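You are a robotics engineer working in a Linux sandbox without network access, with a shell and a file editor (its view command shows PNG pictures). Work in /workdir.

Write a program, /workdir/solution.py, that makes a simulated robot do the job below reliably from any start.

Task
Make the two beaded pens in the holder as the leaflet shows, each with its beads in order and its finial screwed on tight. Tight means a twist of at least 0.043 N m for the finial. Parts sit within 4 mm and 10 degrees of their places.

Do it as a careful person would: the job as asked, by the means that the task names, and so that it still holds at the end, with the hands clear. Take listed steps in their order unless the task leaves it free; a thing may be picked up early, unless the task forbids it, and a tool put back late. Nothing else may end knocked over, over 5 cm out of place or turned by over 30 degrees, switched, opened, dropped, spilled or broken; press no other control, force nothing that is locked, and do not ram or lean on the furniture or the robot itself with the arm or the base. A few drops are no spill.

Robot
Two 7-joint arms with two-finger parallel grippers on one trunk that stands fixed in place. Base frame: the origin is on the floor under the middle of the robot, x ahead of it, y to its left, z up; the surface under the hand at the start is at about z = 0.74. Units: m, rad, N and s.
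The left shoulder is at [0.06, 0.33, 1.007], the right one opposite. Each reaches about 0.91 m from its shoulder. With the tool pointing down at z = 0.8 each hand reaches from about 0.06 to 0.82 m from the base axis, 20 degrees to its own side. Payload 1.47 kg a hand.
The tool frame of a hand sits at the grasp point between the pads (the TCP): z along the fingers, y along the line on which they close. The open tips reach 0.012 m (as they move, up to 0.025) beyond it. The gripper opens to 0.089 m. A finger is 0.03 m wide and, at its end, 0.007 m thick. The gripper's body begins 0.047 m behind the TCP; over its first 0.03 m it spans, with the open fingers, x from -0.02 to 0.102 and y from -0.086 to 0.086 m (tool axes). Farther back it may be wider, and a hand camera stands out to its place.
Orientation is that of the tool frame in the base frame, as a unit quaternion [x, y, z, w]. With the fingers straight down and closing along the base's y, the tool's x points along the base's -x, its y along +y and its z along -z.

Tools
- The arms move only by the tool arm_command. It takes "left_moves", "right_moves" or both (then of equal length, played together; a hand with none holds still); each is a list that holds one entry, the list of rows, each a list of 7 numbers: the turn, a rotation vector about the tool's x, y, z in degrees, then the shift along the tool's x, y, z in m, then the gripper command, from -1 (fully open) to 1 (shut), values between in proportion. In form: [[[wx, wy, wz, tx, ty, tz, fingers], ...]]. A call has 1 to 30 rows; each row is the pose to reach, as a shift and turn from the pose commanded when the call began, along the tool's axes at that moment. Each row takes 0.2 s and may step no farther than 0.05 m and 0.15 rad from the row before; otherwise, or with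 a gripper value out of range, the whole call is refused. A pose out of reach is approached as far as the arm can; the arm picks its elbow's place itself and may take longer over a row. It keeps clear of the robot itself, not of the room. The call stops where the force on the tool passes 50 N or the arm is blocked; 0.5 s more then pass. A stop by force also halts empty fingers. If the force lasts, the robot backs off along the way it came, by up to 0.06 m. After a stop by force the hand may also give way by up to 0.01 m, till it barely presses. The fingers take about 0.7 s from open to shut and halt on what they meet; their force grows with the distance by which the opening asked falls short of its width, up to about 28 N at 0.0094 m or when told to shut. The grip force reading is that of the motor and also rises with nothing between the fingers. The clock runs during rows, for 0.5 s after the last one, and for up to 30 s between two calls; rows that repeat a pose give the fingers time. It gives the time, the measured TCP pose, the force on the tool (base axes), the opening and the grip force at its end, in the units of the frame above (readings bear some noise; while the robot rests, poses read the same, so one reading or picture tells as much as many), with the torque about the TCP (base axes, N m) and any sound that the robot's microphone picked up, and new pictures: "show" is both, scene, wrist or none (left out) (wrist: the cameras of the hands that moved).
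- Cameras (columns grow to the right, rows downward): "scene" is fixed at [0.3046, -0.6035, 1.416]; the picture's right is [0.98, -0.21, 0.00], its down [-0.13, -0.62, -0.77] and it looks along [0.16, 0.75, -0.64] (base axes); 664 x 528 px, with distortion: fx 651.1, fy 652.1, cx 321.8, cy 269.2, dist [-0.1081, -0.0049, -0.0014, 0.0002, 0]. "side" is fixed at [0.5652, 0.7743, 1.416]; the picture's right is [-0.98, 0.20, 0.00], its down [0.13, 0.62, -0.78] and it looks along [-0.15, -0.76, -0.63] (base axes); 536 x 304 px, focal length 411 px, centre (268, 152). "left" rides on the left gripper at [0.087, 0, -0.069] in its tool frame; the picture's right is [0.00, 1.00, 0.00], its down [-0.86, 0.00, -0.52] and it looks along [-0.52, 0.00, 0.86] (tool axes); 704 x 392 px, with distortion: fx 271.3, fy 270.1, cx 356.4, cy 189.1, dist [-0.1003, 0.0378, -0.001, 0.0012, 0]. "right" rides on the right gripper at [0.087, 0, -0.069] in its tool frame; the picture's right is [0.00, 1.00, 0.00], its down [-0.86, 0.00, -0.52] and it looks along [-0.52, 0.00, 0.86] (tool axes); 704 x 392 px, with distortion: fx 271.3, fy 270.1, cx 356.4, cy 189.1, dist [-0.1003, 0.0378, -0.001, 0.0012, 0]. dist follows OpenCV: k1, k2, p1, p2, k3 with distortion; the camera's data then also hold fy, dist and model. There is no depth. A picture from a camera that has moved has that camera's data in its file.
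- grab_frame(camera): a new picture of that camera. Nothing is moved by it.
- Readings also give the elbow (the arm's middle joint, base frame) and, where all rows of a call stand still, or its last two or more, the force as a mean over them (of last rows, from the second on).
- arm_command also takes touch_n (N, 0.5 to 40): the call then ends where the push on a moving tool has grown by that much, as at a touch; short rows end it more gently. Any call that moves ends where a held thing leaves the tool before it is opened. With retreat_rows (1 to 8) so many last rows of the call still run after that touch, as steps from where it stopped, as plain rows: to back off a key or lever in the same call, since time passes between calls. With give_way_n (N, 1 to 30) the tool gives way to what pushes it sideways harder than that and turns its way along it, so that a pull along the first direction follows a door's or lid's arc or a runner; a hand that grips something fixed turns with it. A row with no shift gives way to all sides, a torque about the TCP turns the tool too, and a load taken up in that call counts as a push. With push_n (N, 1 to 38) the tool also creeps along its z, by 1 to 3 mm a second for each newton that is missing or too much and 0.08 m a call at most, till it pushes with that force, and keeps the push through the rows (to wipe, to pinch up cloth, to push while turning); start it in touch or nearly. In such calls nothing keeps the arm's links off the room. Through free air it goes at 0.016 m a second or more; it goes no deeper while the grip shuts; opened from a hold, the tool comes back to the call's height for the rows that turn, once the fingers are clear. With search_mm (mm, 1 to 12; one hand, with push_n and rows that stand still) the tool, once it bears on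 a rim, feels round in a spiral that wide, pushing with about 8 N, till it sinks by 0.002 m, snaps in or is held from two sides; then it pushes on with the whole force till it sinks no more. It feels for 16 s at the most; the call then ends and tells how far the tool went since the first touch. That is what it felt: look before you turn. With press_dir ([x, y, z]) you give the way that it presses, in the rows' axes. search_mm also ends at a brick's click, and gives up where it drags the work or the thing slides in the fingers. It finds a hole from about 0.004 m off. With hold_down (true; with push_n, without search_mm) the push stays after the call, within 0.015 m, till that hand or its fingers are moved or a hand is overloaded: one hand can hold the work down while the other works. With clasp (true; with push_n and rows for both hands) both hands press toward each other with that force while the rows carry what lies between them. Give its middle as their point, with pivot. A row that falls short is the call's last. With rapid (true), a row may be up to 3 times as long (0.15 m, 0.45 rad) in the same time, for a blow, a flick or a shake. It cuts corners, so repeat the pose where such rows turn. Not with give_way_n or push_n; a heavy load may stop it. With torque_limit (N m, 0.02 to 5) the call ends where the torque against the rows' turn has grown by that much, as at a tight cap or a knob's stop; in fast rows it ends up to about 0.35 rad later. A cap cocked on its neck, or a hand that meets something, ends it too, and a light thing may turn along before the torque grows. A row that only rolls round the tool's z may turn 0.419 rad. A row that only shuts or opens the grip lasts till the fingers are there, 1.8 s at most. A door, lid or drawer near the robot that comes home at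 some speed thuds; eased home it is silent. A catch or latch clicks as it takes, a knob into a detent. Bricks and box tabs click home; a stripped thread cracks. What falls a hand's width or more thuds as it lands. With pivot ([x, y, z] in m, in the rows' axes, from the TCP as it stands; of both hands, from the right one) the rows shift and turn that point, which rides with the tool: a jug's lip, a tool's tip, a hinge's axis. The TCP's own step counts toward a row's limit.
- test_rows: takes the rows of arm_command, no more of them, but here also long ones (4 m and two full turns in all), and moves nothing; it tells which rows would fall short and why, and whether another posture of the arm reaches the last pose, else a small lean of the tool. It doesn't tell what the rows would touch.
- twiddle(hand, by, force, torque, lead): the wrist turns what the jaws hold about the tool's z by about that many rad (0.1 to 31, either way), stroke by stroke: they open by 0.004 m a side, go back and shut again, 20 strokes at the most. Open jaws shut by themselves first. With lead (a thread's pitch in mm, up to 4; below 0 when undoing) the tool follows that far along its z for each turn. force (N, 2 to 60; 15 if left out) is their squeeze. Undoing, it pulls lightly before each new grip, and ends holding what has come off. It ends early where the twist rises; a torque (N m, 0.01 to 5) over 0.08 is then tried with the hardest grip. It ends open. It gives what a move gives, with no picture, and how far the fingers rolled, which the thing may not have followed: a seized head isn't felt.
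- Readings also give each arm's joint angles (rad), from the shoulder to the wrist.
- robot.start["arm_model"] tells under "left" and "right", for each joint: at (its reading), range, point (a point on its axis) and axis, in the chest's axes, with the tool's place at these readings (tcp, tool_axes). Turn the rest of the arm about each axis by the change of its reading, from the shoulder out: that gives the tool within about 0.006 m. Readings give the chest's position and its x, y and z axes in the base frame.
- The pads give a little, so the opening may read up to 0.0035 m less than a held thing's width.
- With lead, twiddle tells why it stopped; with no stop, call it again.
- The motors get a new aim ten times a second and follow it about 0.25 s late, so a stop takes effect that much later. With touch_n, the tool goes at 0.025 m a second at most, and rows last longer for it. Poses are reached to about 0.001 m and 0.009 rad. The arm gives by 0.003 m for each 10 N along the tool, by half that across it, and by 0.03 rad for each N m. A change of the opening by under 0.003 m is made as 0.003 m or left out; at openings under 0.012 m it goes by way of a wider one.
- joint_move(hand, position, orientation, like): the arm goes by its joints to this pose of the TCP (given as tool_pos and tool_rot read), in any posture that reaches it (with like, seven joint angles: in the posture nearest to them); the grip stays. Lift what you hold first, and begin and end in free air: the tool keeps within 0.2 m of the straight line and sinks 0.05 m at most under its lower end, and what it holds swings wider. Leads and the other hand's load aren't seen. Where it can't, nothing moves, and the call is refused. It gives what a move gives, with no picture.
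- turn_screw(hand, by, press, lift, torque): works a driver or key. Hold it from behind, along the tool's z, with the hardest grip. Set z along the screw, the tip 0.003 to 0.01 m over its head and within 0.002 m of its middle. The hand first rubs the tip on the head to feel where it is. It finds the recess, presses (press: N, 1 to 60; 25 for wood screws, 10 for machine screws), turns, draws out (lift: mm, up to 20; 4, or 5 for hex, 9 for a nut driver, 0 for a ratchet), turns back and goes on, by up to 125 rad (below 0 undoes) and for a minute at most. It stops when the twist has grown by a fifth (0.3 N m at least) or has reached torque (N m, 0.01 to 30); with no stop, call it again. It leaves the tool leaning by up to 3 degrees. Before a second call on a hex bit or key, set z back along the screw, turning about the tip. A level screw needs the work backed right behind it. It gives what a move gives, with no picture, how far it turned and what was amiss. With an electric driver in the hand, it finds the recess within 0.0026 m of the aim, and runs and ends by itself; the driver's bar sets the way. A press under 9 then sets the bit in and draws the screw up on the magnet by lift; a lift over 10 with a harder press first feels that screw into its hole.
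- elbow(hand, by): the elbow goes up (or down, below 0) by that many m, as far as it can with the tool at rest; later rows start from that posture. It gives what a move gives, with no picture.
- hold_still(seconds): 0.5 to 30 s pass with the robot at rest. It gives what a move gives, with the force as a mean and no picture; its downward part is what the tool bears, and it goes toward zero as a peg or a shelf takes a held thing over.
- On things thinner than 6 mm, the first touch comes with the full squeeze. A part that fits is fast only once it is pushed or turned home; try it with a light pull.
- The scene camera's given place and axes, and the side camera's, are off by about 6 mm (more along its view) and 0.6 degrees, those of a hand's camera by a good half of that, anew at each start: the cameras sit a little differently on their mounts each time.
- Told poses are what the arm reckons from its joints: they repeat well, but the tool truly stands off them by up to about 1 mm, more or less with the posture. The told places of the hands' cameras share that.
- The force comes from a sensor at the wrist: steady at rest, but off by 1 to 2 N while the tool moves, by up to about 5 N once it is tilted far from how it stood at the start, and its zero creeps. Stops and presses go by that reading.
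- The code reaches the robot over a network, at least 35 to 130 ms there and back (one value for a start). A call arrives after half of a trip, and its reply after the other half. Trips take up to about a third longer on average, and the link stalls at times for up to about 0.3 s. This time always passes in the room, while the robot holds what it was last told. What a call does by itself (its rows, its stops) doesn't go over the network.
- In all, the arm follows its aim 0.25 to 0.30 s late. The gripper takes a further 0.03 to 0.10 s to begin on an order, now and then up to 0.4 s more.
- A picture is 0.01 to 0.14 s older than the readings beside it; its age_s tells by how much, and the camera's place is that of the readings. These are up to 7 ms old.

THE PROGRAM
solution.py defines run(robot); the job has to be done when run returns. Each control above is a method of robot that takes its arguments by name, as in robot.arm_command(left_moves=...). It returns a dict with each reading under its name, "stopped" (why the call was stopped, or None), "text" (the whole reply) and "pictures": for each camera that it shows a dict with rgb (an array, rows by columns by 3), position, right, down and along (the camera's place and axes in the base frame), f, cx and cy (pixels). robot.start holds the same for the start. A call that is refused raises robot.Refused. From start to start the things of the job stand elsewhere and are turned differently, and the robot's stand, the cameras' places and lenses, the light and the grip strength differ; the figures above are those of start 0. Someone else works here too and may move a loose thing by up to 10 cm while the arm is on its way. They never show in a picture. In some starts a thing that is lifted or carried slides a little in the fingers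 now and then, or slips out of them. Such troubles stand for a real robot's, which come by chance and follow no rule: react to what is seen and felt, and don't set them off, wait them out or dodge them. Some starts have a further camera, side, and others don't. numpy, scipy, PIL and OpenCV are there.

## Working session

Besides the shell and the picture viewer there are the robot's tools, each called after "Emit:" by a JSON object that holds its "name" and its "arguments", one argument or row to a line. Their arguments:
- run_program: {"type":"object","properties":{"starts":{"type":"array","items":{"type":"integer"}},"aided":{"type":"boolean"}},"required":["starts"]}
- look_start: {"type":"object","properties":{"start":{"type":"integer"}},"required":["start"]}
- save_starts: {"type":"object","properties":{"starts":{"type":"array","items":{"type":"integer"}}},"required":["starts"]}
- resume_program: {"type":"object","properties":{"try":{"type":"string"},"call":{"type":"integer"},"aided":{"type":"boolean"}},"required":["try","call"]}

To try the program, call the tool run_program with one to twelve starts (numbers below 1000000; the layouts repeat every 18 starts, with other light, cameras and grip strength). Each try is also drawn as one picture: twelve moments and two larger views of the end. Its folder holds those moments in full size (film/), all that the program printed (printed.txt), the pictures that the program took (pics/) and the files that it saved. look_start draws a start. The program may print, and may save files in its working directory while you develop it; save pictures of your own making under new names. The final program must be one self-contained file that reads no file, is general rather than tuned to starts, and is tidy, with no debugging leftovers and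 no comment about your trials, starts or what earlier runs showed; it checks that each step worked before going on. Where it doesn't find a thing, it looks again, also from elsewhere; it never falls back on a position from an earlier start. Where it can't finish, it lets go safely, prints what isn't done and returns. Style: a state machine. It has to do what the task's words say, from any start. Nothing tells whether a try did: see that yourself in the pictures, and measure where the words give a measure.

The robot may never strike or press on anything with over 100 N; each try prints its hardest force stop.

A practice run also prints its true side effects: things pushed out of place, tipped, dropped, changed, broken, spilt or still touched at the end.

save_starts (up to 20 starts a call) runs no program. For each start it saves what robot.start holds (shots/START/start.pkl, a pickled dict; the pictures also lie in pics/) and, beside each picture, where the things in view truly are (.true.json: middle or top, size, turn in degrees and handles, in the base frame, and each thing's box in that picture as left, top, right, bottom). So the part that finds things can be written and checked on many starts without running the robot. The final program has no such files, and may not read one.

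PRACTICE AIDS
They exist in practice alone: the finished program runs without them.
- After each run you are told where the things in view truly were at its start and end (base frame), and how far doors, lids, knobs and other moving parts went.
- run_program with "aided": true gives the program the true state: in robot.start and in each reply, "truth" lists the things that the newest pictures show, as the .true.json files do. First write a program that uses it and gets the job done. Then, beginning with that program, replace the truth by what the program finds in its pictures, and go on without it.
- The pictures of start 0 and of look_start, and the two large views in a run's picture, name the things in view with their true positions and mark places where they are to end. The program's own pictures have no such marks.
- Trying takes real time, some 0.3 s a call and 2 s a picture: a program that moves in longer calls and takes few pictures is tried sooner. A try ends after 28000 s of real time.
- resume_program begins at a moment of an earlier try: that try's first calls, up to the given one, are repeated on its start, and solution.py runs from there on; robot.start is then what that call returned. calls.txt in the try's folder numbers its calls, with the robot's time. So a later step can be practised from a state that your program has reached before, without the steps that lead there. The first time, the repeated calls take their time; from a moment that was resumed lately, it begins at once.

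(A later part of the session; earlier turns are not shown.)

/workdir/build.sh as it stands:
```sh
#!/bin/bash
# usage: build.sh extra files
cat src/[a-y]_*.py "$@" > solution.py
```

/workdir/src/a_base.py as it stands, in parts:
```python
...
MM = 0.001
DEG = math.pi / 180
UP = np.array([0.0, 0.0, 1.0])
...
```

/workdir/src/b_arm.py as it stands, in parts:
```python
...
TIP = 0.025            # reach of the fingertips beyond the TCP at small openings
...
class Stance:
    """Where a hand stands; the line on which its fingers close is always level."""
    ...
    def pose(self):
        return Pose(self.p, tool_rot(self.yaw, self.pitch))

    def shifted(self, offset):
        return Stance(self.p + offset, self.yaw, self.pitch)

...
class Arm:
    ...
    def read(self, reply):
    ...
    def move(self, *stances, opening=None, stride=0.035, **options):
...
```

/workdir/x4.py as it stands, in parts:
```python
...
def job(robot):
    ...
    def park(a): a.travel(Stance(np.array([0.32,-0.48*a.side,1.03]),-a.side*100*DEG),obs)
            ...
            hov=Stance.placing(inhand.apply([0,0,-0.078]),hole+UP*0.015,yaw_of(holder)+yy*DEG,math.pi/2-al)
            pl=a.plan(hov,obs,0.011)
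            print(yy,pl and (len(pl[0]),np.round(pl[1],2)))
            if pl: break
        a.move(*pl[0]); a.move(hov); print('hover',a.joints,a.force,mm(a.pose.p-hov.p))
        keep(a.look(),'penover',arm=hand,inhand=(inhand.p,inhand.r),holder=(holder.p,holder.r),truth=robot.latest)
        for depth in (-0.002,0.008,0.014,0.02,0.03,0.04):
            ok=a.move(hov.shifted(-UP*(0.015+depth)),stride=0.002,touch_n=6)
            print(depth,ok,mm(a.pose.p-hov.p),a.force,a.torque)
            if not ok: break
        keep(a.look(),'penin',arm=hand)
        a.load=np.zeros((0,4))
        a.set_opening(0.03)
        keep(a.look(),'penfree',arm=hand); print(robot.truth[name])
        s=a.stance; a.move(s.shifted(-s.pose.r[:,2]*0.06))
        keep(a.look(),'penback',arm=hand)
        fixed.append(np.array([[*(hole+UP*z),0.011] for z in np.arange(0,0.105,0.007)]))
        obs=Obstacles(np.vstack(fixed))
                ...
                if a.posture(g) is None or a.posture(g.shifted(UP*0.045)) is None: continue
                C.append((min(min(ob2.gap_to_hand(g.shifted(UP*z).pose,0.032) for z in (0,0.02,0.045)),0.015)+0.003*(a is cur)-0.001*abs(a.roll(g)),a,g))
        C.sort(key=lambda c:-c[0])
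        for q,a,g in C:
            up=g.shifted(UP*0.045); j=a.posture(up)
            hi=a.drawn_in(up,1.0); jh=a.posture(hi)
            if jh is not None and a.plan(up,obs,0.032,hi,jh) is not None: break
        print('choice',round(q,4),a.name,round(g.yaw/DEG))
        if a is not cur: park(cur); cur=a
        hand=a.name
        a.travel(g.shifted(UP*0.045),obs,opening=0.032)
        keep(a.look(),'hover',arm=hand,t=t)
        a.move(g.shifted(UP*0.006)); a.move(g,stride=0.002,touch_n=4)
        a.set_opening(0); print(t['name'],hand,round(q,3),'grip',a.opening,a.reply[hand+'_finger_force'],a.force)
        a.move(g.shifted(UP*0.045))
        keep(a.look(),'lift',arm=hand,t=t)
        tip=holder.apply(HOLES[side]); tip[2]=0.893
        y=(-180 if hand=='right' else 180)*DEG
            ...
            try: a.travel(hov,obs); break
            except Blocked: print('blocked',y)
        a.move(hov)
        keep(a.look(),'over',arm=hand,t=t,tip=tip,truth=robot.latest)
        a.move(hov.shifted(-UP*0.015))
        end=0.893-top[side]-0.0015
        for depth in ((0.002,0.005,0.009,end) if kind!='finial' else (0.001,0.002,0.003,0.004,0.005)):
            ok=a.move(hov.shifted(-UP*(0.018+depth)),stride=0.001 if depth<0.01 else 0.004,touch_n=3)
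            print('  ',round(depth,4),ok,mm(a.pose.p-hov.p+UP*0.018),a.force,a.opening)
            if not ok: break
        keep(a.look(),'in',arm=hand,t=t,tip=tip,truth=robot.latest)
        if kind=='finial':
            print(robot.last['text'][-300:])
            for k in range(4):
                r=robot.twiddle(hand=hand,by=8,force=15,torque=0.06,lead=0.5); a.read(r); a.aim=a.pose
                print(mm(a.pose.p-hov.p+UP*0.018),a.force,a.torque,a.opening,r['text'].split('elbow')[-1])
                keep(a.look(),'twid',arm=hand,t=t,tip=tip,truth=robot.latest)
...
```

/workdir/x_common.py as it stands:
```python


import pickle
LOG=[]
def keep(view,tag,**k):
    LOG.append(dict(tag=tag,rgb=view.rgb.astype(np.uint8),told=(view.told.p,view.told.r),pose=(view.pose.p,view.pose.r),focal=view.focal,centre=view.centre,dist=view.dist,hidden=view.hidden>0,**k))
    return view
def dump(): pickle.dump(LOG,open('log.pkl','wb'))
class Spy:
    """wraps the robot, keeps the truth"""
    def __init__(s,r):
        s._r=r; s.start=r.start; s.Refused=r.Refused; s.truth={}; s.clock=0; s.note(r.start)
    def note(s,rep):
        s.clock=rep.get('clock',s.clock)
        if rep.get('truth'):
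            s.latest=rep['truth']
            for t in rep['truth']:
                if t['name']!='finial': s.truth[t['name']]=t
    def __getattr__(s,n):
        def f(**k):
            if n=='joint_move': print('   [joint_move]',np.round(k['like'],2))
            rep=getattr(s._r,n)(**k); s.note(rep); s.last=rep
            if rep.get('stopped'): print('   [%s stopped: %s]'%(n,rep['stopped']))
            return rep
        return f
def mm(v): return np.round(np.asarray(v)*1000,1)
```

Emit:
{"name": "run_program", "arguments": {
  "starts": [0],
  "aided": true
}}

```text
start 0: the program crashed; ended at 141 s after 89 calls; force stops 0; side effects: none; picture: runs/009_start0/film.png
truly, at the start (base frame, m): pink pen barrel middle [0.42, 0.194, 0.745], turned -129.0 degrees; red round bead middle [0.463, 0.089, 0.747], turned 17.0 degrees; white disc bead middle [0.617, -0.054, 0.744], turned 9.0 degrees; orange hexagon bead middle [0.476, 0.327, 0.747], turned -93.0 degrees; pink disc bead middle [0.424, -0.124, 0.744], turned 143.0 degrees; yellow cube bead middle [0.696, -0.148, 0.747], turned 20.0 degrees; teal pen barrel middle [0.533, -0.096, 0.745], turned 65.0 degrees; green cube bead middle [0.427, 0.01, 0.747], turned 23.0 degrees; black disc bead middle [0.62, -0.012, 0.744], turned 34.0 degrees; blue round bead middle [0.546, 0.196, 0.747], turned 90.0 degrees; teal disc bead middle [0.361, 0.082, 0.744], turned -134.0 degrees; purple hexagon bead middle [0.377, 0.036, 0.747], turned -165.0 degrees; finial middle [0.5, 0.188, 0.748], turned 13.0 degrees; finial middle [0.658, -0.033, 0.748], turned -125.0 degrees; leaflet middle [0.802, 0.167, 0.873], turned -85.0 degrees
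truly, at the end (base frame, m): pink pen barrel middle [0.525, 0.09, 0.82], turned 0.0 degrees; red round bead middle [0.463, 0.089, 0.747], turned 17.0 degrees; white disc bead middle [0.617, -0.054, 0.744], turned 9.0 degrees; orange hexagon bead middle [0.476, 0.327, 0.747], turned -93.0 degrees; pink disc bead middle [0.424, -0.124, 0.744], turned 143.0 degrees; yellow cube bead middle [0.696, -0.148, 0.747], turned 20.0 degrees; teal pen barrel middle [0.525, 0.01, 0.82], turned 0.0 degrees; green cube bead middle [0.526, 0.01, 0.835], turned -135.0 degrees; black disc bead middle [0.62, -0.012, 0.744], turned 34.0 degrees; blue round bead middle [0.546, 0.196, 0.747], turned 90.0 degrees; teal disc bead middle [0.361, 0.082, 0.744], turned -134.0 degrees; purple hexagon bead middle [0.377, 0.036, 0.747], turned -165.0 degrees; finial middle [0.5, 0.188, 0.748], turned 13.0 degrees; finial middle [0.658, -0.033, 0.748], turned -125.0 degrees
[ 0.3 -0.3 -0.1]
-0.002 True [  0.1  -0.1 -13.4] [-0.1 -0.1  0.3] [-0.03  0.04  0.02]
0.008 True [  0.3   0.  -22.9] [-0.1  0.   0.3] [-0.04  0.03 -0.01]
0.014 True [  0.3   0.  -28.9] [ 0.1 -0.1  0.4] [-0.04  0.08  0.01]
0.02 True [ -0.    0.1 -35.1] [0.5 0.4 0.2] [-0.02  0.03  0.01]
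0.03 True [ -0.1   0.3 -45.1] [-0.2  0.3  0.3] [-0.03  0.04  0.01]
0.04 True [ -0.1   0.4 -55.4] [0.  0.6 0.3] [-0.03  0.04  0.02]
{'name': 'pink pen barrel', 'centre': [0.525, 0.09, 0.82], 'size': [0.011, 0.011, 0.147], 'yaw': 0.0, 'tilt': 0, 'foot_top_z': [0.746, 0.893]}
   [joint_move] [-0.52 -0.62 -0.    2.41  0.    1.35 -1.92]
no clear way for the right hand -140
right holder [523.6  50.  739.4] 0.13 mount [-4.3  0.4  3.1 -2.9 -1.9 -0.5] 0.89 4
down [-0.4 -0.   0.3] [-0.2 -1.4 -0.2]
grip 0.0108 27.7 [-0.2 -1.3 -0.2]
lift 0.0108
180 (3, array([ 0.7 ,  0.23,  0.16,  2.28, -1.82,  0.76,  2.4 ]))
hover [ 0.703  0.227  0.155  2.276 -1.82   0.761  2.391] [ 0.3 -0.5  0.7] [-0.2 -0.1  0.1]
-0.002 True [  0.2   0.1 -12.9] [ 0.1 -0.6  0.7] [0.05 0.11 0.08]
0.008 True [  0.2  -0.1 -23.2] [ 0.3 -0.7  0.9] [0.06 0.16 0.09]
0.014 True [  0.3  -0.2 -29.2] [ 0.3 -0.7  0.9] [0.06 0.16 0.1 ]
0.02 True [  0.1   0.1 -35. ] [ 0.2 -0.3  1. ] [0.06 0.14 0.08]
0.03 True [  0.1   0.2 -44.7] [ 0.3 -0.9  0.9] [0.08 0.16 0.12]
0.04 True [  0.3   0.3 -55.5] [ 0.2 -0.6  0.9] [0.05 0.15 0.08]
{'name': 'teal pen barrel', 'centre': [0.525, 0.01, 0.82], 'size': [0.011, 0.011, 0.147], 'yaw': 0.0, 'tilt': 0, 'foot_top_z': [0.746, 0.893]}
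choice 0.0157 right 338
green cube bead right 0.016 grip 0.014 27.4 [ 0.1 -0.1  0.1]
   0.002 True [-0.3 -0.2 -2.1] [ 0.1 -0.1  0. ] 0.014
   0.005 True [ 0.  -0.2 -5. ] [-0.1 -0.2  0. ] 0.014
   0.009 True [ 0.1  0.1 -9. ] [ 0.  -0.2  0. ] 0.014
   0.0635 True [  0.3   0.  -64. ] [ 0.1 -0.2 -0.1] 0.014
   [0.526, 0.01, 0.835] -135.0 0
choice -0.0136 left 0
Traceback (most recent call last):
  File "solution.py", line 732, in run
    try: job(robot)
         ~~~^^^^^^^
  File "solution.py", line 809, in job
    a.travel(g.shifted(UP*0.045),obs,opening=0.032)
    ~~~~~~~~^^^^^^^^^^^^^^^^^^^^^^^^^^^^^^^^^^^^^^^
  File "solution.py", line 446, in travel
    raise Blocked(f"no clear way for the {self.name} hand")
<run_path>.Blocked: no clear way for the left hand
```

```bash
cd /workdir && python - <<'E'
s=open('x4.py').read()
s=s.replace("        if a is not cur: park(cur); cur=a\n","        if q<-0.002: continue\n        if a is not cur: park(cur); cur=a\n")
s=s.replace("            print(depth,ok,mm(a.pose.p-hov.p),a.force,a.torque)\n","")
s=s.replace("            print('  ',round(depth,4),ok,","            if kind=='finial' or not ok: print('  ',round(depth,4),ok,")
open('x4.py','w').write(s)
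E
./build.sh x_common.py x4.py
```

```text
(no output)
```

Emit:
{"name": "run_program", "arguments": {
  "starts": [0],
  "aided": true
}}

```text
start 0: the program ran to its end; ended at 628 s after 298 calls; force stops 0; side effects: none; picture: runs/010_start0/film.png
truly, at the start (base frame, m): pink pen barrel middle [0.42, 0.194, 0.745], turned -129.0 degrees; red round bead middle [0.463, 0.089, 0.747], turned 17.0 degrees; white disc bead middle [0.617, -0.054, 0.744], turned 9.0 degrees; orange hexagon bead middle [0.476, 0.327, 0.747], turned -93.0 degrees; pink disc bead middle [0.424, -0.124, 0.744], turned 143.0 degrees; yellow cube bead middle [0.696, -0.148, 0.747], turned 20.0 degrees; teal pen barrel middle [0.533, -0.096, 0.745], turned 65.0 degrees; green cube bead middle [0.427, 0.01, 0.747], turned 23.0 degrees; black disc bead middle [0.62, -0.012, 0.744], turned 34.0 degrees; blue round bead middle [0.546, 0.196, 0.747], turned 90.0 degrees; teal disc bead middle [0.361, 0.082, 0.744], turned -134.0 degrees; purple hexagon bead middle [0.377, 0.036, 0.747], turned -165.0 degrees; finial middle [0.5, 0.188, 0.748], turned 13.0 degrees; finial middle [0.658, -0.033, 0.748], turned -125.0 degrees; leaflet middle [0.802, 0.167, 0.873], turned -85.0 degrees
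truly, at the end (base frame, m): pink pen barrel middle [0.525, 0.09, 0.82], turned -1.0 degrees; red round bead middle [0.463, 0.089, 0.747], turned 17.0 degrees; white disc bead middle [0.524, 0.089, 0.832], turned -17.0 degrees; orange hexagon bead middle [0.524, 0.089, 0.843], turned -93.0 degrees; pink disc bead middle [0.524, 0.089, 0.855], turned -164.0 degrees; yellow cube bead middle [0.524, 0.089, 0.866], turned 42.0 degrees; teal pen barrel middle [0.525, 0.01, 0.82], turned -1.0 degrees; green cube bead middle [0.525, 0.009, 0.835], turned -137.0 degrees; black disc bead middle [0.525, 0.009, 0.846], turned -50.0 degrees; blue round bead middle [0.524, 0.009, 0.857], turned 52.0 degrees; teal disc bead middle [0.524, 0.009, 0.868], turned -93.0 degrees; purple hexagon bead middle [0.524, 0.009, 0.879], turned -152.0 degrees; finial middle [0.524, 0.089, 0.896], turned -58.0 degrees; finial middle [0.525, 0.009, 0.896], turned 82.0 degrees; leaflet middle [0.802, 0.167, 0.873], turned -85.0 degrees
'finial', 'centre': [0.524, 0.089, 0.896], 'size': [0.013, 0.013, 0.015], 'yaw': -58.0, 'tilt': 1, 'foot_top_z': [0.888, 0.904]}]
choice 0.016 right 320
finial right 0.016 grip 0.0133 27.7 [ 0.  -0.3  0.1]
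   0.001 True [-0.   0.6 -1.7] [ 0.1 -0.2  0. ] 0.0133
   0.002 True [ 0.2  0.8 -1.7] [-0.1 -0.4  1.4] 0.0133
   0.003 True [ 0.3  0.9 -1.8] [-0.1 -0.4  3.5] 0.0133
   0.004 True [ 0.4  0.6 -1.8] [-0.2 -0.3  4.9] 0.0133
   0.005 True [ 0.4  0.5 -1.8] [-0.2 -0.4  4.8] 0.0133
taken
[ 0.6  0.3 -2.4] [-0.1 -0.5  0. ] [ 0.07 -0.02  0.  ] 0.0212 : [0.1849, -0.2299, 1.258]
chest position: [-0.0, -0.0001, 1.0071]
chest axes: [[1.0, 0.0, 0.0], [0.0, 1.0, 0.0], [0.0, 0.0, 1.0]]
fingers rolled: 7.994
strokes: 4
[{'name': 'finial', 'centre': [0.524, 0.089, 0.896], 'size': [0.013, 0.013, 0.015], 'yaw': -58.0, 'tilt': 1, 'foot_top_z': [0.888, 0.904]}, {'name': 'finial', 'centre': [0.525, 0.01, 0.899], 'size': [0.013, 0.013, 0.015], 'yaw': 0.0, 'tilt': 0, 'foot_top_z': [0.891, 0.906]}]
[ 1.2  0.2 -3.8] [ 0.1 -0.2 -0.1] [ 0.03  0.   -0.01] 0.0208 : [0.196, -0.2439, 1.2569]
chest position: [-0.0, -0.0001, 1.0071]
chest axes: [[1.0, 0.0, 0.0], [0.0, 1.0, 0.0], [0.0, 0.0, 1.0]]
fingers rolled: 7.994
strokes: 4
[{'name': 'finial', 'centre': [0.524, 0.089, 0.896], 'size': [0.013, 0.013, 0.015], 'yaw': -58.0, 'tilt': 1, 'foot_top_z': [0.888, 0.904]}, {'name': 'finial', 'centre': [0.525, 0.01, 0.898], 'size': [0.013, 0.013, 0.015], 'yaw': -93.0, 'tilt': 0, 'foot_top_z': [0.89, 0.905]}]
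[ 0.4 -0.3 -4.8] [-0.1  0.  -0.2] [ 0.01 -0.02  0.  ] 0.0208 : [0.1839, -0.2269, 1.257]
chest position: [-0.0, -0.0001, 1.0071]
chest axes: [[1.0, 0.0, 0.0], [0.0, 1.0, 0.0], [0.0, 0.0, 1.0]]
fingers rolled: 7.994
strokes: 4
[{'name': 'finial', 'centre': [0.524, 0.089, 0.896], 'size': [0.013, 0.013, 0.015], 'yaw': -58.0, 'tilt': 1, 'foot_top_z': [0.888, 0.904]}, {'name': 'finial', 'centre': [0.525, 0.01, 0.897], 'size': [0.013, 0.013, 0.015], 'yaw': 174.0, 'tilt': 0, 'foot_top_z': [0.889, 0.905]}]
[ 0.4 -0.9 -6.1] [0.  0.1 0. ] [ 0.   -0.01 -0.01] 0.0196 : [0.1939, -0.2411, 1.2582]
chest position: [-0.0, -0.0001, 1.0071]
chest axes: [[1.0, 0.0, 0.0], [0.0, 1.0, 0.0], [0.0, 0.0, 1.0]]
fingers rolled: 7.994
strokes: 4
[{'name': 'finial', 'centre': [0.524, 0.089, 0.896], 'size': [0.013, 0.013, 0.015], 'yaw': -58.0, 'tilt': 1, 'foot_top_z': [0.888, 0.904]}, {'name': 'finial', 'centre': [0.525, 0.009, 0.896], 'size': [0.013, 0.013, 0.015], 'yaw': 82.0, 'tilt': 1, 'foot_top_z': [0.888, 0.904]}]
628.3
```

```bash
cd /workdir && grep -v "^chest\|^\[{" runs/010_start0/printed.txt | cut -c1-200 | tail -70
```

```text
choice 0.0158 right 338
green cube bead right 0.016 grip 0.014 27.6 [ 0.1 -0.1 -0.2]
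   [0.525, 0.009, 0.835] -136.0 0
choice -0.0136 left 0
choice 0.0171 right 260
black disc bead right 0.017 grip 0.0185 27.8 [-0.1  0.1  0. ]
   [0.525, 0.009, 0.846] -49.0 0
choice 0.0179 right 200
white disc bead right 0.018 grip 0.0185 27.5 [-0.1 -0.4  0.1]
   [0.524, 0.09, 0.832] -14.0 0
choice 0.0179 right 220
blue round bead right 0.018 grip 0.0152 27.9 [-0.1 -0.2  0. ]
   [0.524, 0.009, 0.857] 53.0 0
choice 0.015 left 177
orange hexagon bead left 0.015 grip 0.0164 28.1 [0.2 0.1 0.5]
   [0.525, 0.09, 0.843] -90.0 0
choice 0.0178 left 140
teal disc bead left 0.018 grip 0.0185 28.3 [0.  0.  0.1]
   [0.523, 0.011, 0.868] -91.0 1
choice 0.0178 left 120
pink disc bead left 0.018 grip 0.0185 28.0 [ 0.  -0.4  0.5]
   [0.524, 0.09, 0.855] -161.0 0
choice 0.0175 left 165
   [joint_move] [ 0.75 -0.15  0.    2.08  0.    1.21  0.49]
purple hexagon bead left 0.018 grip 0.0164 27.8 [ 0.1 -0.1  0.2]
   [0.524, 0.01, 0.879] -150.0 1
choice 0.0143 right 155
yellow cube bead right 0.014 grip 0.014 27.5 [ 0.1 -0.2  0.1]
   [0.525, 0.089, 0.866] 45.0 0
choice 0.0178 right 240
finial right 0.018 grip 0.0133 28.2 [-0.1 -0.1 -0.1]
   0.001 True [ 0.5  0.2 -0.8] [0.1 0.  0.7] 0.0133
   0.002 True [ 0.6  0.3 -0.8] [-0.1  0.1  2.2] 0.0133
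   0.003 True [ 0.8  0.4 -0.9] [ 0.  -0.5  3.5] 0.0133
   0.004 True [ 0.4  0.2 -0.9] [-0.1 -0.2  4.8] 0.0133
   0.005 True [ 1.   0.7 -1. ] [-0.3 -0.5  6.2] 0.0133
taken
[ 0.4  0.8 -2. ] [-0.2 -0.1  0. ] [ 0.02 -0.03  0.  ] 0.02 : [0.1879, -0.1668, 1.221]
fingers rolled: 7.994
strokes: 4
[ 0.2  0.4 -3.5] [-0.2 -0.4  0. ] [ 0.07 -0.03  0.  ] 0.0204 : [0.208, -0.196, 1.2271]
fingers rolled: 7.994
strokes: 4
[ 0.5  0.  -4.8] [-0.1 -0.3 -0.1] [ 0.04 -0.02  0.  ] 0.0212 : [0.1919, -0.178, 1.227]
fingers rolled: 7.994
strokes: 4
[-0.7 -1.  -5.4] [-0.1 -0.4 -0.1] [ 0.06 -0.01  0.  ] 0.0208 : [0.2081, -0.198, 1.229]
fingers rolled: 7.994
strokes: 4
choice 0.016 right 320
finial right 0.016 grip 0.0133 27.7 [ 0.  -0.3  0.1]
   0.001 True [-0.   0.6 -1.7] [ 0.1 -0.2  0. ] 0.0133
   0.002 True [ 0.2  0.8 -1.7] [-0.1 -0.4  1.4] 0.0133
   0.003 True [ 0.3  0.9 -1.8] [-0.1 -0.4  3.5] 0.0133
   0.004 True [ 0.4  0.6 -1.8] [-0.2 -0.3  4.9] 0.0133
   0.005 True [ 0.4  0.5 -1.8] [-0.2 -0.4  4.8] 0.0133
taken
[ 0.6  0.3 -2.4] [-0.1 -0.5  0. ] [ 0.07 -0.02  0.  ] 0.0212 : [0.1849, -0.2299, 1.258]
fingers rolled: 7.994
strokes: 4
[ 1.2  0.2 -3.8] [ 0.1 -0.2 -0.1] [ 0.03  0.   -0.01] 0.0208 : [0.196, -0.2439, 1.2569]
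fingers rolled: 7.994
strokes: 4
[ 0.4 -0.3 -4.8] [-0.1  0.  -0.2] [ 0.01 -0.02  0.  ] 0.0208 : [0.1839, -0.2269, 1.257]
fingers rolled: 7.994
strokes: 4
[ 0.4 -0.9 -6.1] [0.  0.1 0. ] [ 0.   -0.01 -0.01] 0.0196 : [0.1939, -0.2411, 1.2582]
fingers rolled: 7.994
strokes: 4
628.3
```

View /workdir/runs/010_start0/film.png

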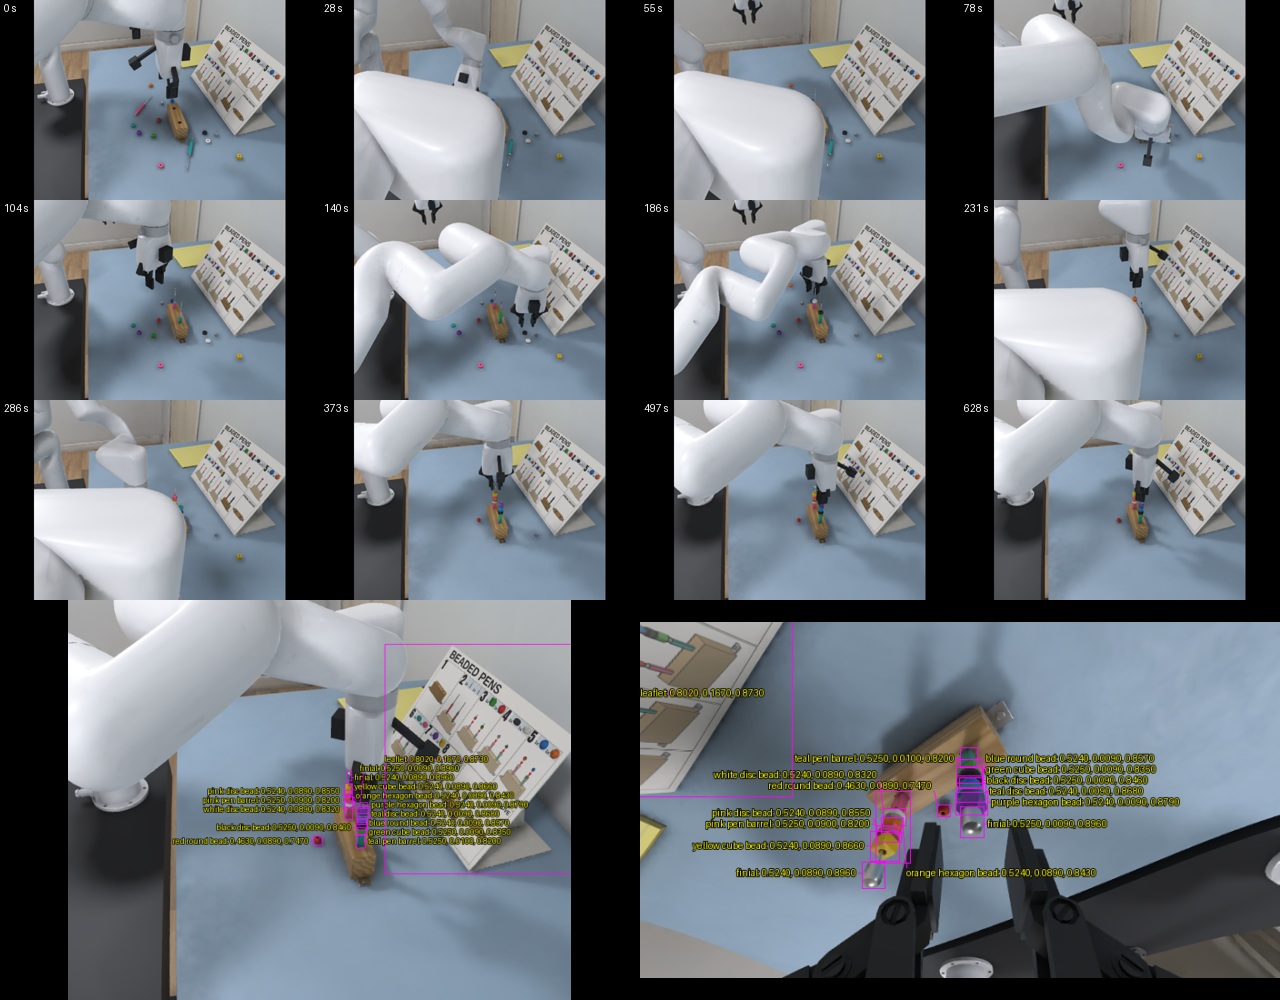

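```bash
cd /workdir && tail -14 runs/010_start0/calls.txt | cut -c1-220; cat > solution.py <<'E'
import numpy as np
def run(robot):
    st=robot.start
    print(st['text'][-500:])
    for k,(by,tq) in enumerate(((8,0.06),(8,0.06),(8,0.06),(3,0.07))):
        r=robot.twiddle(hand='right',by=by,force=15,torque=tq,lead=0.8)
        print(r['clock'],r['right_tool_pos'],r['right_ft_force'],r['right_wrist_torque'],r['right_grip_width'],r['stopped'],'|',r['text'].split('chest axes')[-1].split('\n',1)[1])
        print({k:v for k,v in r.items() if not k.startswith(('left','right','chest','text','truth'))})
        g=robot.grab_frame(camera='right')
        print([(u['centre'],u['yaw'],u['tilt'],u['foot_top_z']) for u in g['truth'] if u['name']=='finial'or'teal pen' in u['name']or 'purple' in u['name']])
E
```

```text
285 496.2 s arm_command
286 497.2 s arm_command
287 498.4 s arm_command
288 498.4 s grab_frame
289 527.2 s twiddle
290 527.2 s grab_frame
291 563.0 s twiddle
292 563.1 s grab_frame
293 591.8 s twiddle
294 591.9 s grab_frame
295 626.9 s twiddle
296 627.0 s grab_frame
297 628.3 s arm_command
298 628.4 s grab_frame
```

Emit:
{"name": "resume_program", "arguments": {
  "try": "runs/010_start0",
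  "call": 296,
  "aided": true
}}

```text
start 0: the program ran to its end; ended at 695 s after 8 calls; force stops 0; side effects: none; picture: runs/011_start0/film.png
truly, at the start (base frame, m): pink pen barrel middle [0.42, 0.194, 0.745], turned -129.0 degrees; red round bead middle [0.463, 0.089, 0.747], turned 17.0 degrees; white disc bead middle [0.617, -0.054, 0.744], turned 9.0 degrees; orange hexagon bead middle [0.476, 0.327, 0.747], turned -93.0 degrees; pink disc bead middle [0.424, -0.124, 0.744], turned 143.0 degrees; yellow cube bead middle [0.696, -0.148, 0.747], turned 20.0 degrees; teal pen barrel middle [0.533, -0.096, 0.745], turned 65.0 degrees; green cube bead middle [0.427, 0.01, 0.747], turned 23.0 degrees; black disc bead middle [0.62, -0.012, 0.744], turned 34.0 degrees; blue round bead middle [0.546, 0.196, 0.747], turned 90.0 degrees; teal disc bead middle [0.361, 0.082, 0.744], turned -134.0 degrees; purple hexagon bead middle [0.377, 0.036, 0.747], turned -165.0 degrees; finial middle [0.5, 0.188, 0.748], turned 13.0 degrees; finial middle [0.658, -0.033, 0.748], turned -125.0 degrees; leaflet middle [0.802, 0.167, 0.873], turned -85.0 degrees
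truly, at the end (base frame, m): pink pen barrel middle [0.525, 0.09, 0.82], turned -1.0 degrees; red round bead middle [0.463, 0.089, 0.747], turned 17.0 degrees; white disc bead middle [0.524, 0.089, 0.832], turned -17.0 degrees; orange hexagon bead middle [0.524, 0.089, 0.843], turned -93.0 degrees; pink disc bead middle [0.524, 0.089, 0.855], turned -164.0 degrees; yellow cube bead middle [0.524, 0.089, 0.866], turned 42.0 degrees; teal pen barrel middle [0.525, 0.01, 0.82], turned -4.0 degrees; green cube bead middle [0.525, 0.01, 0.835], turned -140.0 degrees; black disc bead middle [0.525, 0.01, 0.846], turned -54.0 degrees; blue round bead middle [0.525, 0.01, 0.857], turned 49.0 degrees; teal disc bead middle [0.525, 0.01, 0.868], turned -96.0 degrees; purple hexagon bead middle [0.525, 0.01, 0.879], turned -155.0 degrees; finial middle [0.524, 0.089, 0.896], turned -58.0 degrees; finial middle [0.525, 0.01, 0.895], turned 92.0 degrees; leaflet middle [0.802, 0.167, 0.873], turned -85.0 degrees
taken
661.3 [0.5244, 0.0105, 0.9125] [0.0, -0.2, -0.1] [0.03, 0.0, -0.01] 0.0196 the twist at the wrist rose to the torque asked for | fingers rolled: 6.196
strokes: 5
stopped: the twist at the wrist rose to the torque asked for
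{'stopped': 'the twist at the wrist rose to the torque asked for', 'clock': 661.3, 'fingers rolled': 6.196, 'strokes': 5, 'pictures': {}}
[([0.525, 0.01, 0.82], -4.0, 0, [0.746, 0.893]), ([0.525, 0.01, 0.879], -155.0, 0, [0.872, 0.887]), ([0.524, 0.089, 0.896], -58.0, 1, [0.888, 0.904]), ([0.525, 0.01, 0.895], 92.0, 0, [0.888, 0.903])]
672.3 [0.5243, 0.0106, 0.9124] [0.0, 0.0, -0.1] [0.01, -0.01, 0.0] 0.02 the twist at the wrist rose to the torque asked for | fingers rolled: 0.035
strokes: 2
stopped: the twist at the wrist rose to the torque asked for
{'stopped': 'the twist at the wrist rose to the torque asked for', 'clock': 672.3, 'fingers rolled': 0.035, 'strokes': 2, 'pictures': {}}
[([0.525, 0.01, 0.82], -4.0, 0, [0.746, 0.893]), ([0.525, 0.01, 0.879], -155.0, 0, [0.872, 0.887]), ([0.524, 0.089, 0.896], -58.0, 1, [0.888, 0.904]), ([0.525, 0.01, 0.895], 92.0, 0, [0.888, 0.903])]
683.4 [0.5242, 0.0106, 0.9124] [0.0, -0.1, -0.3] [0.01, 0.0, -0.01] 0.02 the twist at the wrist rose to the torque asked for | fingers rolled: 0.035
strokes: 2
stopped: the twist at the wrist rose to the torque asked for
{'stopped': 'the twist at the wrist rose to the torque asked for', 'clock': 683.4, 'fingers rolled': 0.035, 'strokes': 2, 'pictures': {}}
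[([0.525, 0.01, 0.82], -4.0, 0, [0.746, 0.893]), ([0.525, 0.01, 0.879], -155.0, 0, [0.872, 0.887]), ([0.524, 0.089, 0.896], -58.0, 1, [0.888, 0.904]), ([0.525, 0.01, 0.895], 92.0, 0, [0.888, 0.903])]
695.4 [0.5245, 0.0104, 0.9123] [-0.2, -0.1, 0.0] [0.02, -0.03, 0.01] 0.0204 the twist at the wrist rose to the torque asked for | fingers rolled: 0.035
strokes: 2
stopped: the twist at the wrist rose to the torque asked for
{'stopped': 'the twist at the wrist rose to the torque asked for', 'clock': 695.4, 'fingers rolled': 0.035, 'strokes': 2, 'pictures': {}}
[([0.525, 0.01, 0.82], -4.0, 0, [0.746, 0.893]), ([0.525, 0.01, 0.879], -155.0, 0, [0.872, 0.887]), ([0.524, 0.089, 0.896], -58.0, 1, [0.888, 0.904]), ([0.525, 0.01, 0.895], 92.0, 0, [0.888, 0.903])]
```

```bash
cd /workdir && cat > solution.py <<'E'
import numpy as np
def run(robot):
    for k,(by,tq) in enumerate(((8,0.03),(2,0.04),(2,0.05),(2,0.06),(2,0.08),(2,0.1),(2,0.13),(2,0.16),(2,0.2),(2,0.25),(2,0.35))):
        r=robot.twiddle(hand='right',by=by,force=15,torque=tq,lead=0.8)
        g=robot.grab_frame(camera='right')
        print(tq,r['clock'],r['right_wrist_torque'],{k:v for k,v in r.items() if not k.startswith(('left','right','chest','text','truth','clock','pic'))},[(u['yaw'],u['tilt']) for u in g['truth'] if (u['name']=='finial' and u['centre'][1]<0.05) or'teal pen' in u['name']])
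E
```

```text
(no output)
```

Emit:
{"name": "resume_program", "arguments": {
  "try": "runs/010_start0",
  "call": 296,
  "aided": true
}}

```text
start 0: the program ran to its end; ended at 816 s after 22 calls; force stops 0; side effects: none; picture: runs/012_start0/film.png
truly, at the start (base frame, m): pink pen barrel middle [0.42, 0.194, 0.745], turned -129.0 degrees; red round bead middle [0.463, 0.089, 0.747], turned 17.0 degrees; white disc bead middle [0.617, -0.054, 0.744], turned 9.0 degrees; orange hexagon bead middle [0.476, 0.327, 0.747], turned -93.0 degrees; pink disc bead middle [0.424, -0.124, 0.744], turned 143.0 degrees; yellow cube bead middle [0.696, -0.148, 0.747], turned 20.0 degrees; teal pen barrel middle [0.533, -0.096, 0.745], turned 65.0 degrees; green cube bead middle [0.427, 0.01, 0.747], turned 23.0 degrees; black disc bead middle [0.62, -0.012, 0.744], turned 34.0 degrees; blue round bead middle [0.546, 0.196, 0.747], turned 90.0 degrees; teal disc bead middle [0.361, 0.082, 0.744], turned -134.0 degrees; purple hexagon bead middle [0.377, 0.036, 0.747], turned -165.0 degrees; finial middle [0.5, 0.188, 0.748], turned 13.0 degrees; finial middle [0.658, -0.033, 0.748], turned -125.0 degrees; leaflet middle [0.802, 0.167, 0.873], turned -85.0 degrees
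truly, at the end (base frame, m): pink pen barrel middle [0.525, 0.09, 0.82], turned -1.0 degrees; red round bead middle [0.463, 0.089, 0.747], turned 17.0 degrees; white disc bead middle [0.524, 0.089, 0.832], turned -17.0 degrees; orange hexagon bead middle [0.524, 0.089, 0.843], turned -93.0 degrees; pink disc bead middle [0.524, 0.089, 0.855], turned -164.0 degrees; yellow cube bead middle [0.524, 0.089, 0.866], turned 42.0 degrees; teal pen barrel middle [0.525, 0.01, 0.82], turned -1.0 degrees; green cube bead middle [0.524, 0.01, 0.835], turned -138.0 degrees; black disc bead middle [0.524, 0.01, 0.846], turned -52.0 degrees; blue round bead middle [0.524, 0.01, 0.857], turned 50.0 degrees; teal disc bead middle [0.524, 0.01, 0.868], turned -94.0 degrees; purple hexagon bead middle [0.524, 0.01, 0.879], turned -154.0 degrees; finial middle [0.524, 0.089, 0.896], turned -58.0 degrees; finial middle [0.524, 0.01, 0.895], turned 95.0 degrees; leaflet middle [0.802, 0.167, 0.873], turned -85.0 degrees
0.03 661.1 [0.02, -0.02, -0.01] {'stopped': 'the twist at the wrist rose to the torque asked for', 'fingers rolled': 5.742, 'strokes': 5} [(-3.0, 0), (93.0, 0)]
0.04 672.2 [0.01, -0.02, -0.01] {'stopped': 'the twist at the wrist rose to the torque asked for', 'fingers rolled': 0.017, 'strokes': 2} [(-3.0, 0), (92.0, 0)]
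0.05 683.7 [0.02, 0.03, -0.01] {'stopped': 'the twist at the wrist rose to the torque asked for', 'fingers rolled': 0.192, 'strokes': 2} [(-4.0, 0), (92.0, 0)]
0.06 695.3 [0.02, -0.02, -0.01] {'stopped': 'the twist at the wrist rose to the torque asked for', 'fingers rolled': 0.035, 'strokes': 2} [(-4.0, 0), (92.0, 0)]
0.08 706.7 [0.0, -0.02, -0.01] {'stopped': 'the twist at the wrist rose to the torque asked for', 'fingers rolled': 0.017, 'strokes': 2} [(-3.0, 0), (92.0, 0)]
0.1 718.7 [0.01, -0.01, 0.0] {'stopped': 'the twist at the wrist rose to the torque asked for', 'fingers rolled': 0.332, 'strokes': 2} [(-3.0, 0), (92.0, 0)]
0.13 730.3 [0.05, 0.02, -0.01] {'stopped': 'the twist at the wrist rose to the torque asked for', 'fingers rolled': 0.122, 'strokes': 2} [(-4.0, 0), (92.0, 0)]
0.16 743.4 [0.0, -0.05, -0.01] {'stopped': 'the twist at the wrist rose to the torque asked for', 'fingers rolled': 0.663, 'strokes': 2} [(-3.0, 0), (93.0, 0)]
0.2 774.1 [0.0, -0.05, -0.01] {'stopped': 'the twist at the wrist rose to the torque asked for', 'fingers rolled': 1.571, 'strokes': 5} [(-3.0, 0), (92.0, 0)]
0.25 794.5 [0.02, -0.06, 0.0] {'stopped': None, 'fingers rolled': 2.007, 'strokes': 3} [(-1.0, 0), (95.0, 0)]
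0.35 815.6 [0.0, -0.03, -0.01] {'stopped': None, 'fingers rolled': 2.007, 'strokes': 3} [(-1.0, 0), (95.0, 0)]
```

```bash
cd /workdir && cat > x5.py <<'E'
def run(robot):
    robot=Spy(robot)
    if 'arm_model' not in robot.start: print('no model')
    a=Arm(robot,'right'); base=a.stance
    print(mm(base.p),base.yaw/DEG)
    tipz=0.893+TIP+0.0015
    for dx in (0,1,2,3,4,5,0,-1,-2,-3,-4,-5):
        s=Stance(np.array([0.5245+dx*MM,0.0100,tipz+0.003]),base.yaw)
        a.move(s)
        ok=a.move(s.shifted(-UP*0.007),stride=0.001,touch_n=2)
        g=robot.grab_frame(camera='right')
        print(dx,ok,mm(a.pose.p-[0.5245,0.01,tipz]),a.force,[(u['centre'],u['tilt']) for u in g['truth'] if (u['name']=='finial' and u['centre'][1]<0.05) or'purple' in u['name']])
        a.move(Stance(np.array([*a.pose.p[:2],tipz+0.003]),base.yaw))
E
./build.sh x_common.py x5.py; sed -n 278,283p runs/010_start0/calls.txt
```

```text
278 485.2 s grab_frame
279 490.9 s arm_command
280 491.7 s arm_command
281 491.8 s grab_frame
282 492.6 s arm_command
283 494.2 s arm_command
```

Emit:
{"name": "resume_program", "arguments": {
  "try": "runs/010_start0",
  "call": 282,
  "aided": true
}}

```text
start 0: the program ran to its end; ended at 540 s after 48 calls; force stops 0; side effects: none; picture: runs/013_start0/film.png
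truly, at the start (base frame, m): pink pen barrel middle [0.42, 0.194, 0.745], turned -129.0 degrees; red round bead middle [0.463, 0.089, 0.747], turned 17.0 degrees; white disc bead middle [0.617, -0.054, 0.744], turned 9.0 degrees; orange hexagon bead middle [0.476, 0.327, 0.747], turned -93.0 degrees; pink disc bead middle [0.424, -0.124, 0.744], turned 143.0 degrees; yellow cube bead middle [0.696, -0.148, 0.747], turned 20.0 degrees; teal pen barrel middle [0.533, -0.096, 0.745], turned 65.0 degrees; green cube bead middle [0.427, 0.01, 0.747], turned 23.0 degrees; black disc bead middle [0.62, -0.012, 0.744], turned 34.0 degrees; blue round bead middle [0.546, 0.196, 0.747], turned 90.0 degrees; teal disc bead middle [0.361, 0.082, 0.744], turned -134.0 degrees; purple hexagon bead middle [0.377, 0.036, 0.747], turned -165.0 degrees; finial middle [0.5, 0.188, 0.748], turned 13.0 degrees; finial middle [0.658, -0.033, 0.748], turned -125.0 degrees; leaflet middle [0.802, 0.167, 0.873], turned -85.0 degrees
truly, at the end (base frame, m): pink pen barrel middle [0.525, 0.09, 0.82], turned -1.0 degrees; red round bead middle [0.463, 0.089, 0.747], turned 17.0 degrees; white disc bead middle [0.524, 0.089, 0.832], turned -17.0 degrees; orange hexagon bead middle [0.524, 0.089, 0.843], turned -93.0 degrees; pink disc bead middle [0.524, 0.089, 0.855], turned -164.0 degrees; yellow cube bead middle [0.524, 0.089, 0.866], turned 42.0 degrees; teal pen barrel middle [0.524, 0.011, 0.82], turned 0.0 degrees; green cube bead middle [0.525, 0.01, 0.835], turned -136.0 degrees; black disc bead middle [0.525, 0.01, 0.846], turned -50.0 degrees; blue round bead middle [0.524, 0.01, 0.857], turned 53.0 degrees; teal disc bead middle [0.524, 0.011, 0.868], turned -92.0 degrees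; purple hexagon bead middle [0.524, 0.01, 0.879], turned -151.0 degrees; finial middle [0.524, 0.089, 0.896], turned -58.0 degrees; finial middle [0.523, 0.011, 0.9], turned 99.0 degrees; leaflet middle [0.802, 0.167, 0.873], turned -85.0 degrees
[524.   10.3 922.5] -179.8855230703867
0 True [-0.3  0.  -4.2] [ 0.1 -0.3  0.1] [([0.524, 0.01, 0.879], 1), ([0.523, 0.011, 0.9], 1)]
1 True [ 0.5 -0.4 -4.3] [-0.1 -0.4  0. ] [([0.524, 0.01, 0.879], 1), ([0.523, 0.011, 0.9], 1)]
2 True [ 1.8  0.  -3.8] [ 0.1 -0.3  0.1] [([0.524, 0.01, 0.879], 1), ([0.523, 0.011, 0.9], 1)]
3 True [ 3.2 -0.5 -4.5] [ 0.1 -0.5  0. ] [([0.524, 0.01, 0.879], 1), ([0.523, 0.011, 0.9], 1)]
4 True [ 4.  -0.1 -4.5] [ 0.  -0.2  0.1] [([0.524, 0.01, 0.879], 1), ([0.523, 0.011, 0.9], 1)]
5 True [ 4.4 -0.5 -4.4] [-0.1 -0.2  0. ] [([0.524, 0.01, 0.879], 1), ([0.523, 0.011, 0.9], 1)]
0 True [-0.1 -0.2 -4.3] [-0.1 -0.6 -0.1] [([0.524, 0.01, 0.879], 1), ([0.523, 0.011, 0.9], 1)]
-1 True [-1.2  0.  -4.1] [ 0.1 -0.3  0. ] [([0.524, 0.01, 0.879], 1), ([0.523, 0.011, 0.9], 1)]
-2 True [-2.2  0.1 -4.8] [ 0.  -0.2  0.1] [([0.524, 0.01, 0.879], 1), ([0.523, 0.011, 0.9], 1)]
-3 True [-2.8  0.2 -3.9] [ 0.  -0.4 -0.1] [([0.524, 0.01, 0.879], 1), ([0.523, 0.011, 0.9], 1)]
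-4 True [-4.   0.1 -3.7] [ 0.1 -0.4 -0.2] [([0.524, 0.01, 0.879], 1), ([0.523, 0.011, 0.9], 1)]
-5 True [-4.4 -0.2 -3.8] [-0.1 -0.2  0. ] [([0.524, 0.01, 0.879], 1), ([0.523, 0.011, 0.9], 1)]
```

```bash
cd /workdir && sed -i 's/base=a.stance$/base=a.stance; a.asked_opening=0/' x5.py && ./build.sh x_common.py x5.py
```

```text
(no output)
```

Emit:
{"name": "resume_program", "arguments": {
  "try": "runs/010_start0",
  "call": 282,
  "aided": true
}}

```text
start 0: the program ran to its end; ended at 536 s after 48 calls; force stops 0; side effects: pen finial is still touched; picture: runs/014_start0/film.png
truly, at the start (base frame, m): pink pen barrel middle [0.42, 0.194, 0.745], turned -129.0 degrees; red round bead middle [0.463, 0.089, 0.747], turned 17.0 degrees; white disc bead middle [0.617, -0.054, 0.744], turned 9.0 degrees; orange hexagon bead middle [0.476, 0.327, 0.747], turned -93.0 degrees; pink disc bead middle [0.424, -0.124, 0.744], turned 143.0 degrees; yellow cube bead middle [0.696, -0.148, 0.747], turned 20.0 degrees; teal pen barrel middle [0.533, -0.096, 0.745], turned 65.0 degrees; green cube bead middle [0.427, 0.01, 0.747], turned 23.0 degrees; black disc bead middle [0.62, -0.012, 0.744], turned 34.0 degrees; blue round bead middle [0.546, 0.196, 0.747], turned 90.0 degrees; teal disc bead middle [0.361, 0.082, 0.744], turned -134.0 degrees; purple hexagon bead middle [0.377, 0.036, 0.747], turned -165.0 degrees; finial middle [0.5, 0.188, 0.748], turned 13.0 degrees; finial middle [0.658, -0.033, 0.748], turned -125.0 degrees; leaflet middle [0.802, 0.167, 0.873], turned -85.0 degrees
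truly, at the end (base frame, m): pink pen barrel middle [0.525, 0.09, 0.82], turned -1.0 degrees; red round bead middle [0.463, 0.089, 0.747], turned 17.0 degrees; white disc bead middle [0.524, 0.089, 0.832], turned -17.0 degrees; orange hexagon bead middle [0.524, 0.089, 0.843], turned -93.0 degrees; pink disc bead middle [0.524, 0.089, 0.855], turned -164.0 degrees; yellow cube bead middle [0.524, 0.089, 0.866], turned 42.0 degrees; teal pen barrel middle [0.523, 0.01, 0.824], turned 1.0 degrees; green cube bead middle [0.524, 0.009, 0.839], turned -143.0 degrees; black disc bead middle [0.523, 0.009, 0.85], turned -57.0 degrees; blue round bead middle [0.522, 0.009, 0.861], turned 43.0 degrees; teal disc bead middle [0.522, 0.009, 0.872], turned -101.0 degrees; purple hexagon bead middle [0.522, 0.01, 0.884], turned -155.0 degrees; finial middle [0.524, 0.089, 0.896], turned -58.0 degrees; finial middle [0.521, 0.009, 0.904], turned 98.0 degrees; leaflet middle [0.802, 0.167, 0.873], turned -85.0 degrees
d): the force on the tool changed by as much as was asked; the commanded pose now lies on the row's line, as far along as the tool got]
3 False [ 2.3 -0.1 -0.8] [-0.9  0.1 -1.6] [([0.528, 0.01, 0.88], 1), ([0.528, 0.009, 0.9], 1)]
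   [arm_command stopped: stopped in row 3 (right hand): the force on the tool changed by as much as was asked; the commanded pose now lies on the row's line, as far along as the tool got]
4 False [4.5 0.2 4.3] [-2.  -0.3  0.1] [([0.53, 0.01, 0.885], 2), ([0.53, 0.01, 0.905], 2)]
   [arm_command stopped: stopped in row 3 (right hand): the force on the tool changed by as much as was asked; the commanded pose now lies on the row's line, as far along as the tool got]
5 False [4.5 0.3 3.2] [-2.2 -0.1  0.3] [([0.53, 0.01, 0.884], 2), ([0.53, 0.01, 0.904], 3)]
   [arm_command stopped: stopped in row 8 (right hand): the force on the tool changed by as much as was asked; the commanded pose now lies on the row's line, as far along as the tool got]
0 False [ 1.1  0.1 -1.7] [ 0.  -0.6  0.5] [([0.527, 0.01, 0.879], 1), ([0.527, 0.01, 0.9], 1)]
   [arm_command stopped: stopped in row 8 (right hand): the force on the tool changed by as much as was asked; the commanded pose now lies on the row's line, as far along as the tool got]
-1 False [-1.   0.  -1.6] [ 0.4 -0.6  0.6] [([0.525, 0.01, 0.879], 0), ([0.524, 0.01, 0.9], 0)]
   [arm_command stopped: stopped in row 8 (right hand): the force on the tool changed by as much as was asked; the commanded pose now lies on the row's line, as far along as the tool got]
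-2 False [-1.9  0.2 -1.7] [ 0.2 -0.6  0.6] [([0.524, 0.01, 0.879], 1), ([0.524, 0.01, 0.9], 1)]
   [arm_command stopped: stopped in row 8 (right hand): the force on the tool changed by as much as was asked; the commanded pose now lies on the row's line, as far along as the tool got]
-3 False [-3.1 -0.4 -1.7] [ 0.6 -0.6  0.5] [([0.523, 0.01, 0.879], 1), ([0.523, 0.009, 0.9], 1)]
   [arm_command stopped: stopped in row 4 (right hand): the force on the tool changed by as much as was asked; the commanded pose now lies on the row's line, as far along as the tool got]
-4 False [-4.   0.2  1.8] [ 1.5 -0.3 -1.6] [([0.522, 0.01, 0.883], 2), ([0.521, 0.01, 0.903], 2)]
   [arm_command stopped: stopped in row 5 (right hand): the force on the tool changed by as much as was asked; the commanded pose now lies on the row's line, as far along as the tool got]
-5 False [-4.5 -0.4  2.5] [ 1.1 -0.6 -0.1] [([0.522, 0.01, 0.884], 2), ([0.521, 0.009, 0.904], 2)]
```

```bash
cd /workdir && grep -v "stopped" runs/014_start0/printed.txt | head -8
```

```text
[524.   10.3 922.5] -179.8855230703867
0 False [-0.4  0.5 -1.7] [-0.1 -0.3  0.5] [([0.526, 0.01, 0.879], 0), ([0.525, 0.01, 0.9], 0)]
1 False [ 0.8  0.2 -1.7] [-0.4 -0.3  0.4] [([0.527, 0.01, 0.879], 1), ([0.526, 0.01, 0.9], 1)]
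2 False [ 2.2 -0.7 -1.8] [-0.9 -0.4  0.5] [([0.528, 0.01, 0.879], 1), ([0.528, 0.009, 0.9], 1)]
3 False [ 2.3 -0.1 -0.8] [-0.9  0.1 -1.6] [([0.528, 0.01, 0.88], 1), ([0.528, 0.009, 0.9], 1)]
4 False [4.5 0.2 4.3] [-2.  -0.3  0.1] [([0.53, 0.01, 0.885], 2), ([0.53, 0.01, 0.905], 2)]
5 False [4.5 0.3 3.2] [-2.2 -0.1  0.3] [([0.53, 0.01, 0.884], 2), ([0.53, 0.01, 0.904], 3)]
0 False [ 1.1  0.1 -1.7] [ 0.  -0.6  0.5] [([0.527, 0.01, 0.879], 1), ([0.527, 0.01, 0.9], 1)]
```

```bash
cd /workdir && cat > x5.py <<'E'
def run(robot):
    robot=Spy(robot)
    a=Arm(robot,'right'); base=a.stance; a.asked_opening=0
    tipz=0.893+TIP+0.0015
    for dx in (6,5,4,3.3,2.6,2,1.4,0.8):
        s=Stance(np.array([0.524+dx*MM,0.0100,tipz+0.003]),base.yaw)
        a.move(s)
        ok=a.move(s.shifted(-UP*0.007),stride=0.001,touch_n=2)
        g=robot.grab_frame(camera='right')
        p=mm(a.pose.p-[0.524,0.01,tipz]); f=a.force
        a.move(Stance(np.array([*a.pose.p[:2],tipz+0.003]),base.yaw))
        h=robot.grab_frame(camera='right')
        F=lambda g:[(u['centre'],u['tilt']) for u in g['truth'] if (u['name']=='finial' and u['centre'][1]<0.05) or'purple' in u['name']]
        print('>',dx,ok,p,f,F(g),F(h)[0])
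        if F(h)[0][0][2]>0.881: break
E
sed -i "s/^            if rep.get('stopped'): print.*/            if rep.get('stopped') and 'as was asked' not in rep['stopped'] and 'asked for' not in rep['stopped']: print('   [%s stopped: %s]'%(n,rep['stopped'][:150]))/" x_common.py; ./build.sh x_common.py x5.py
```

```text
(no output)
```

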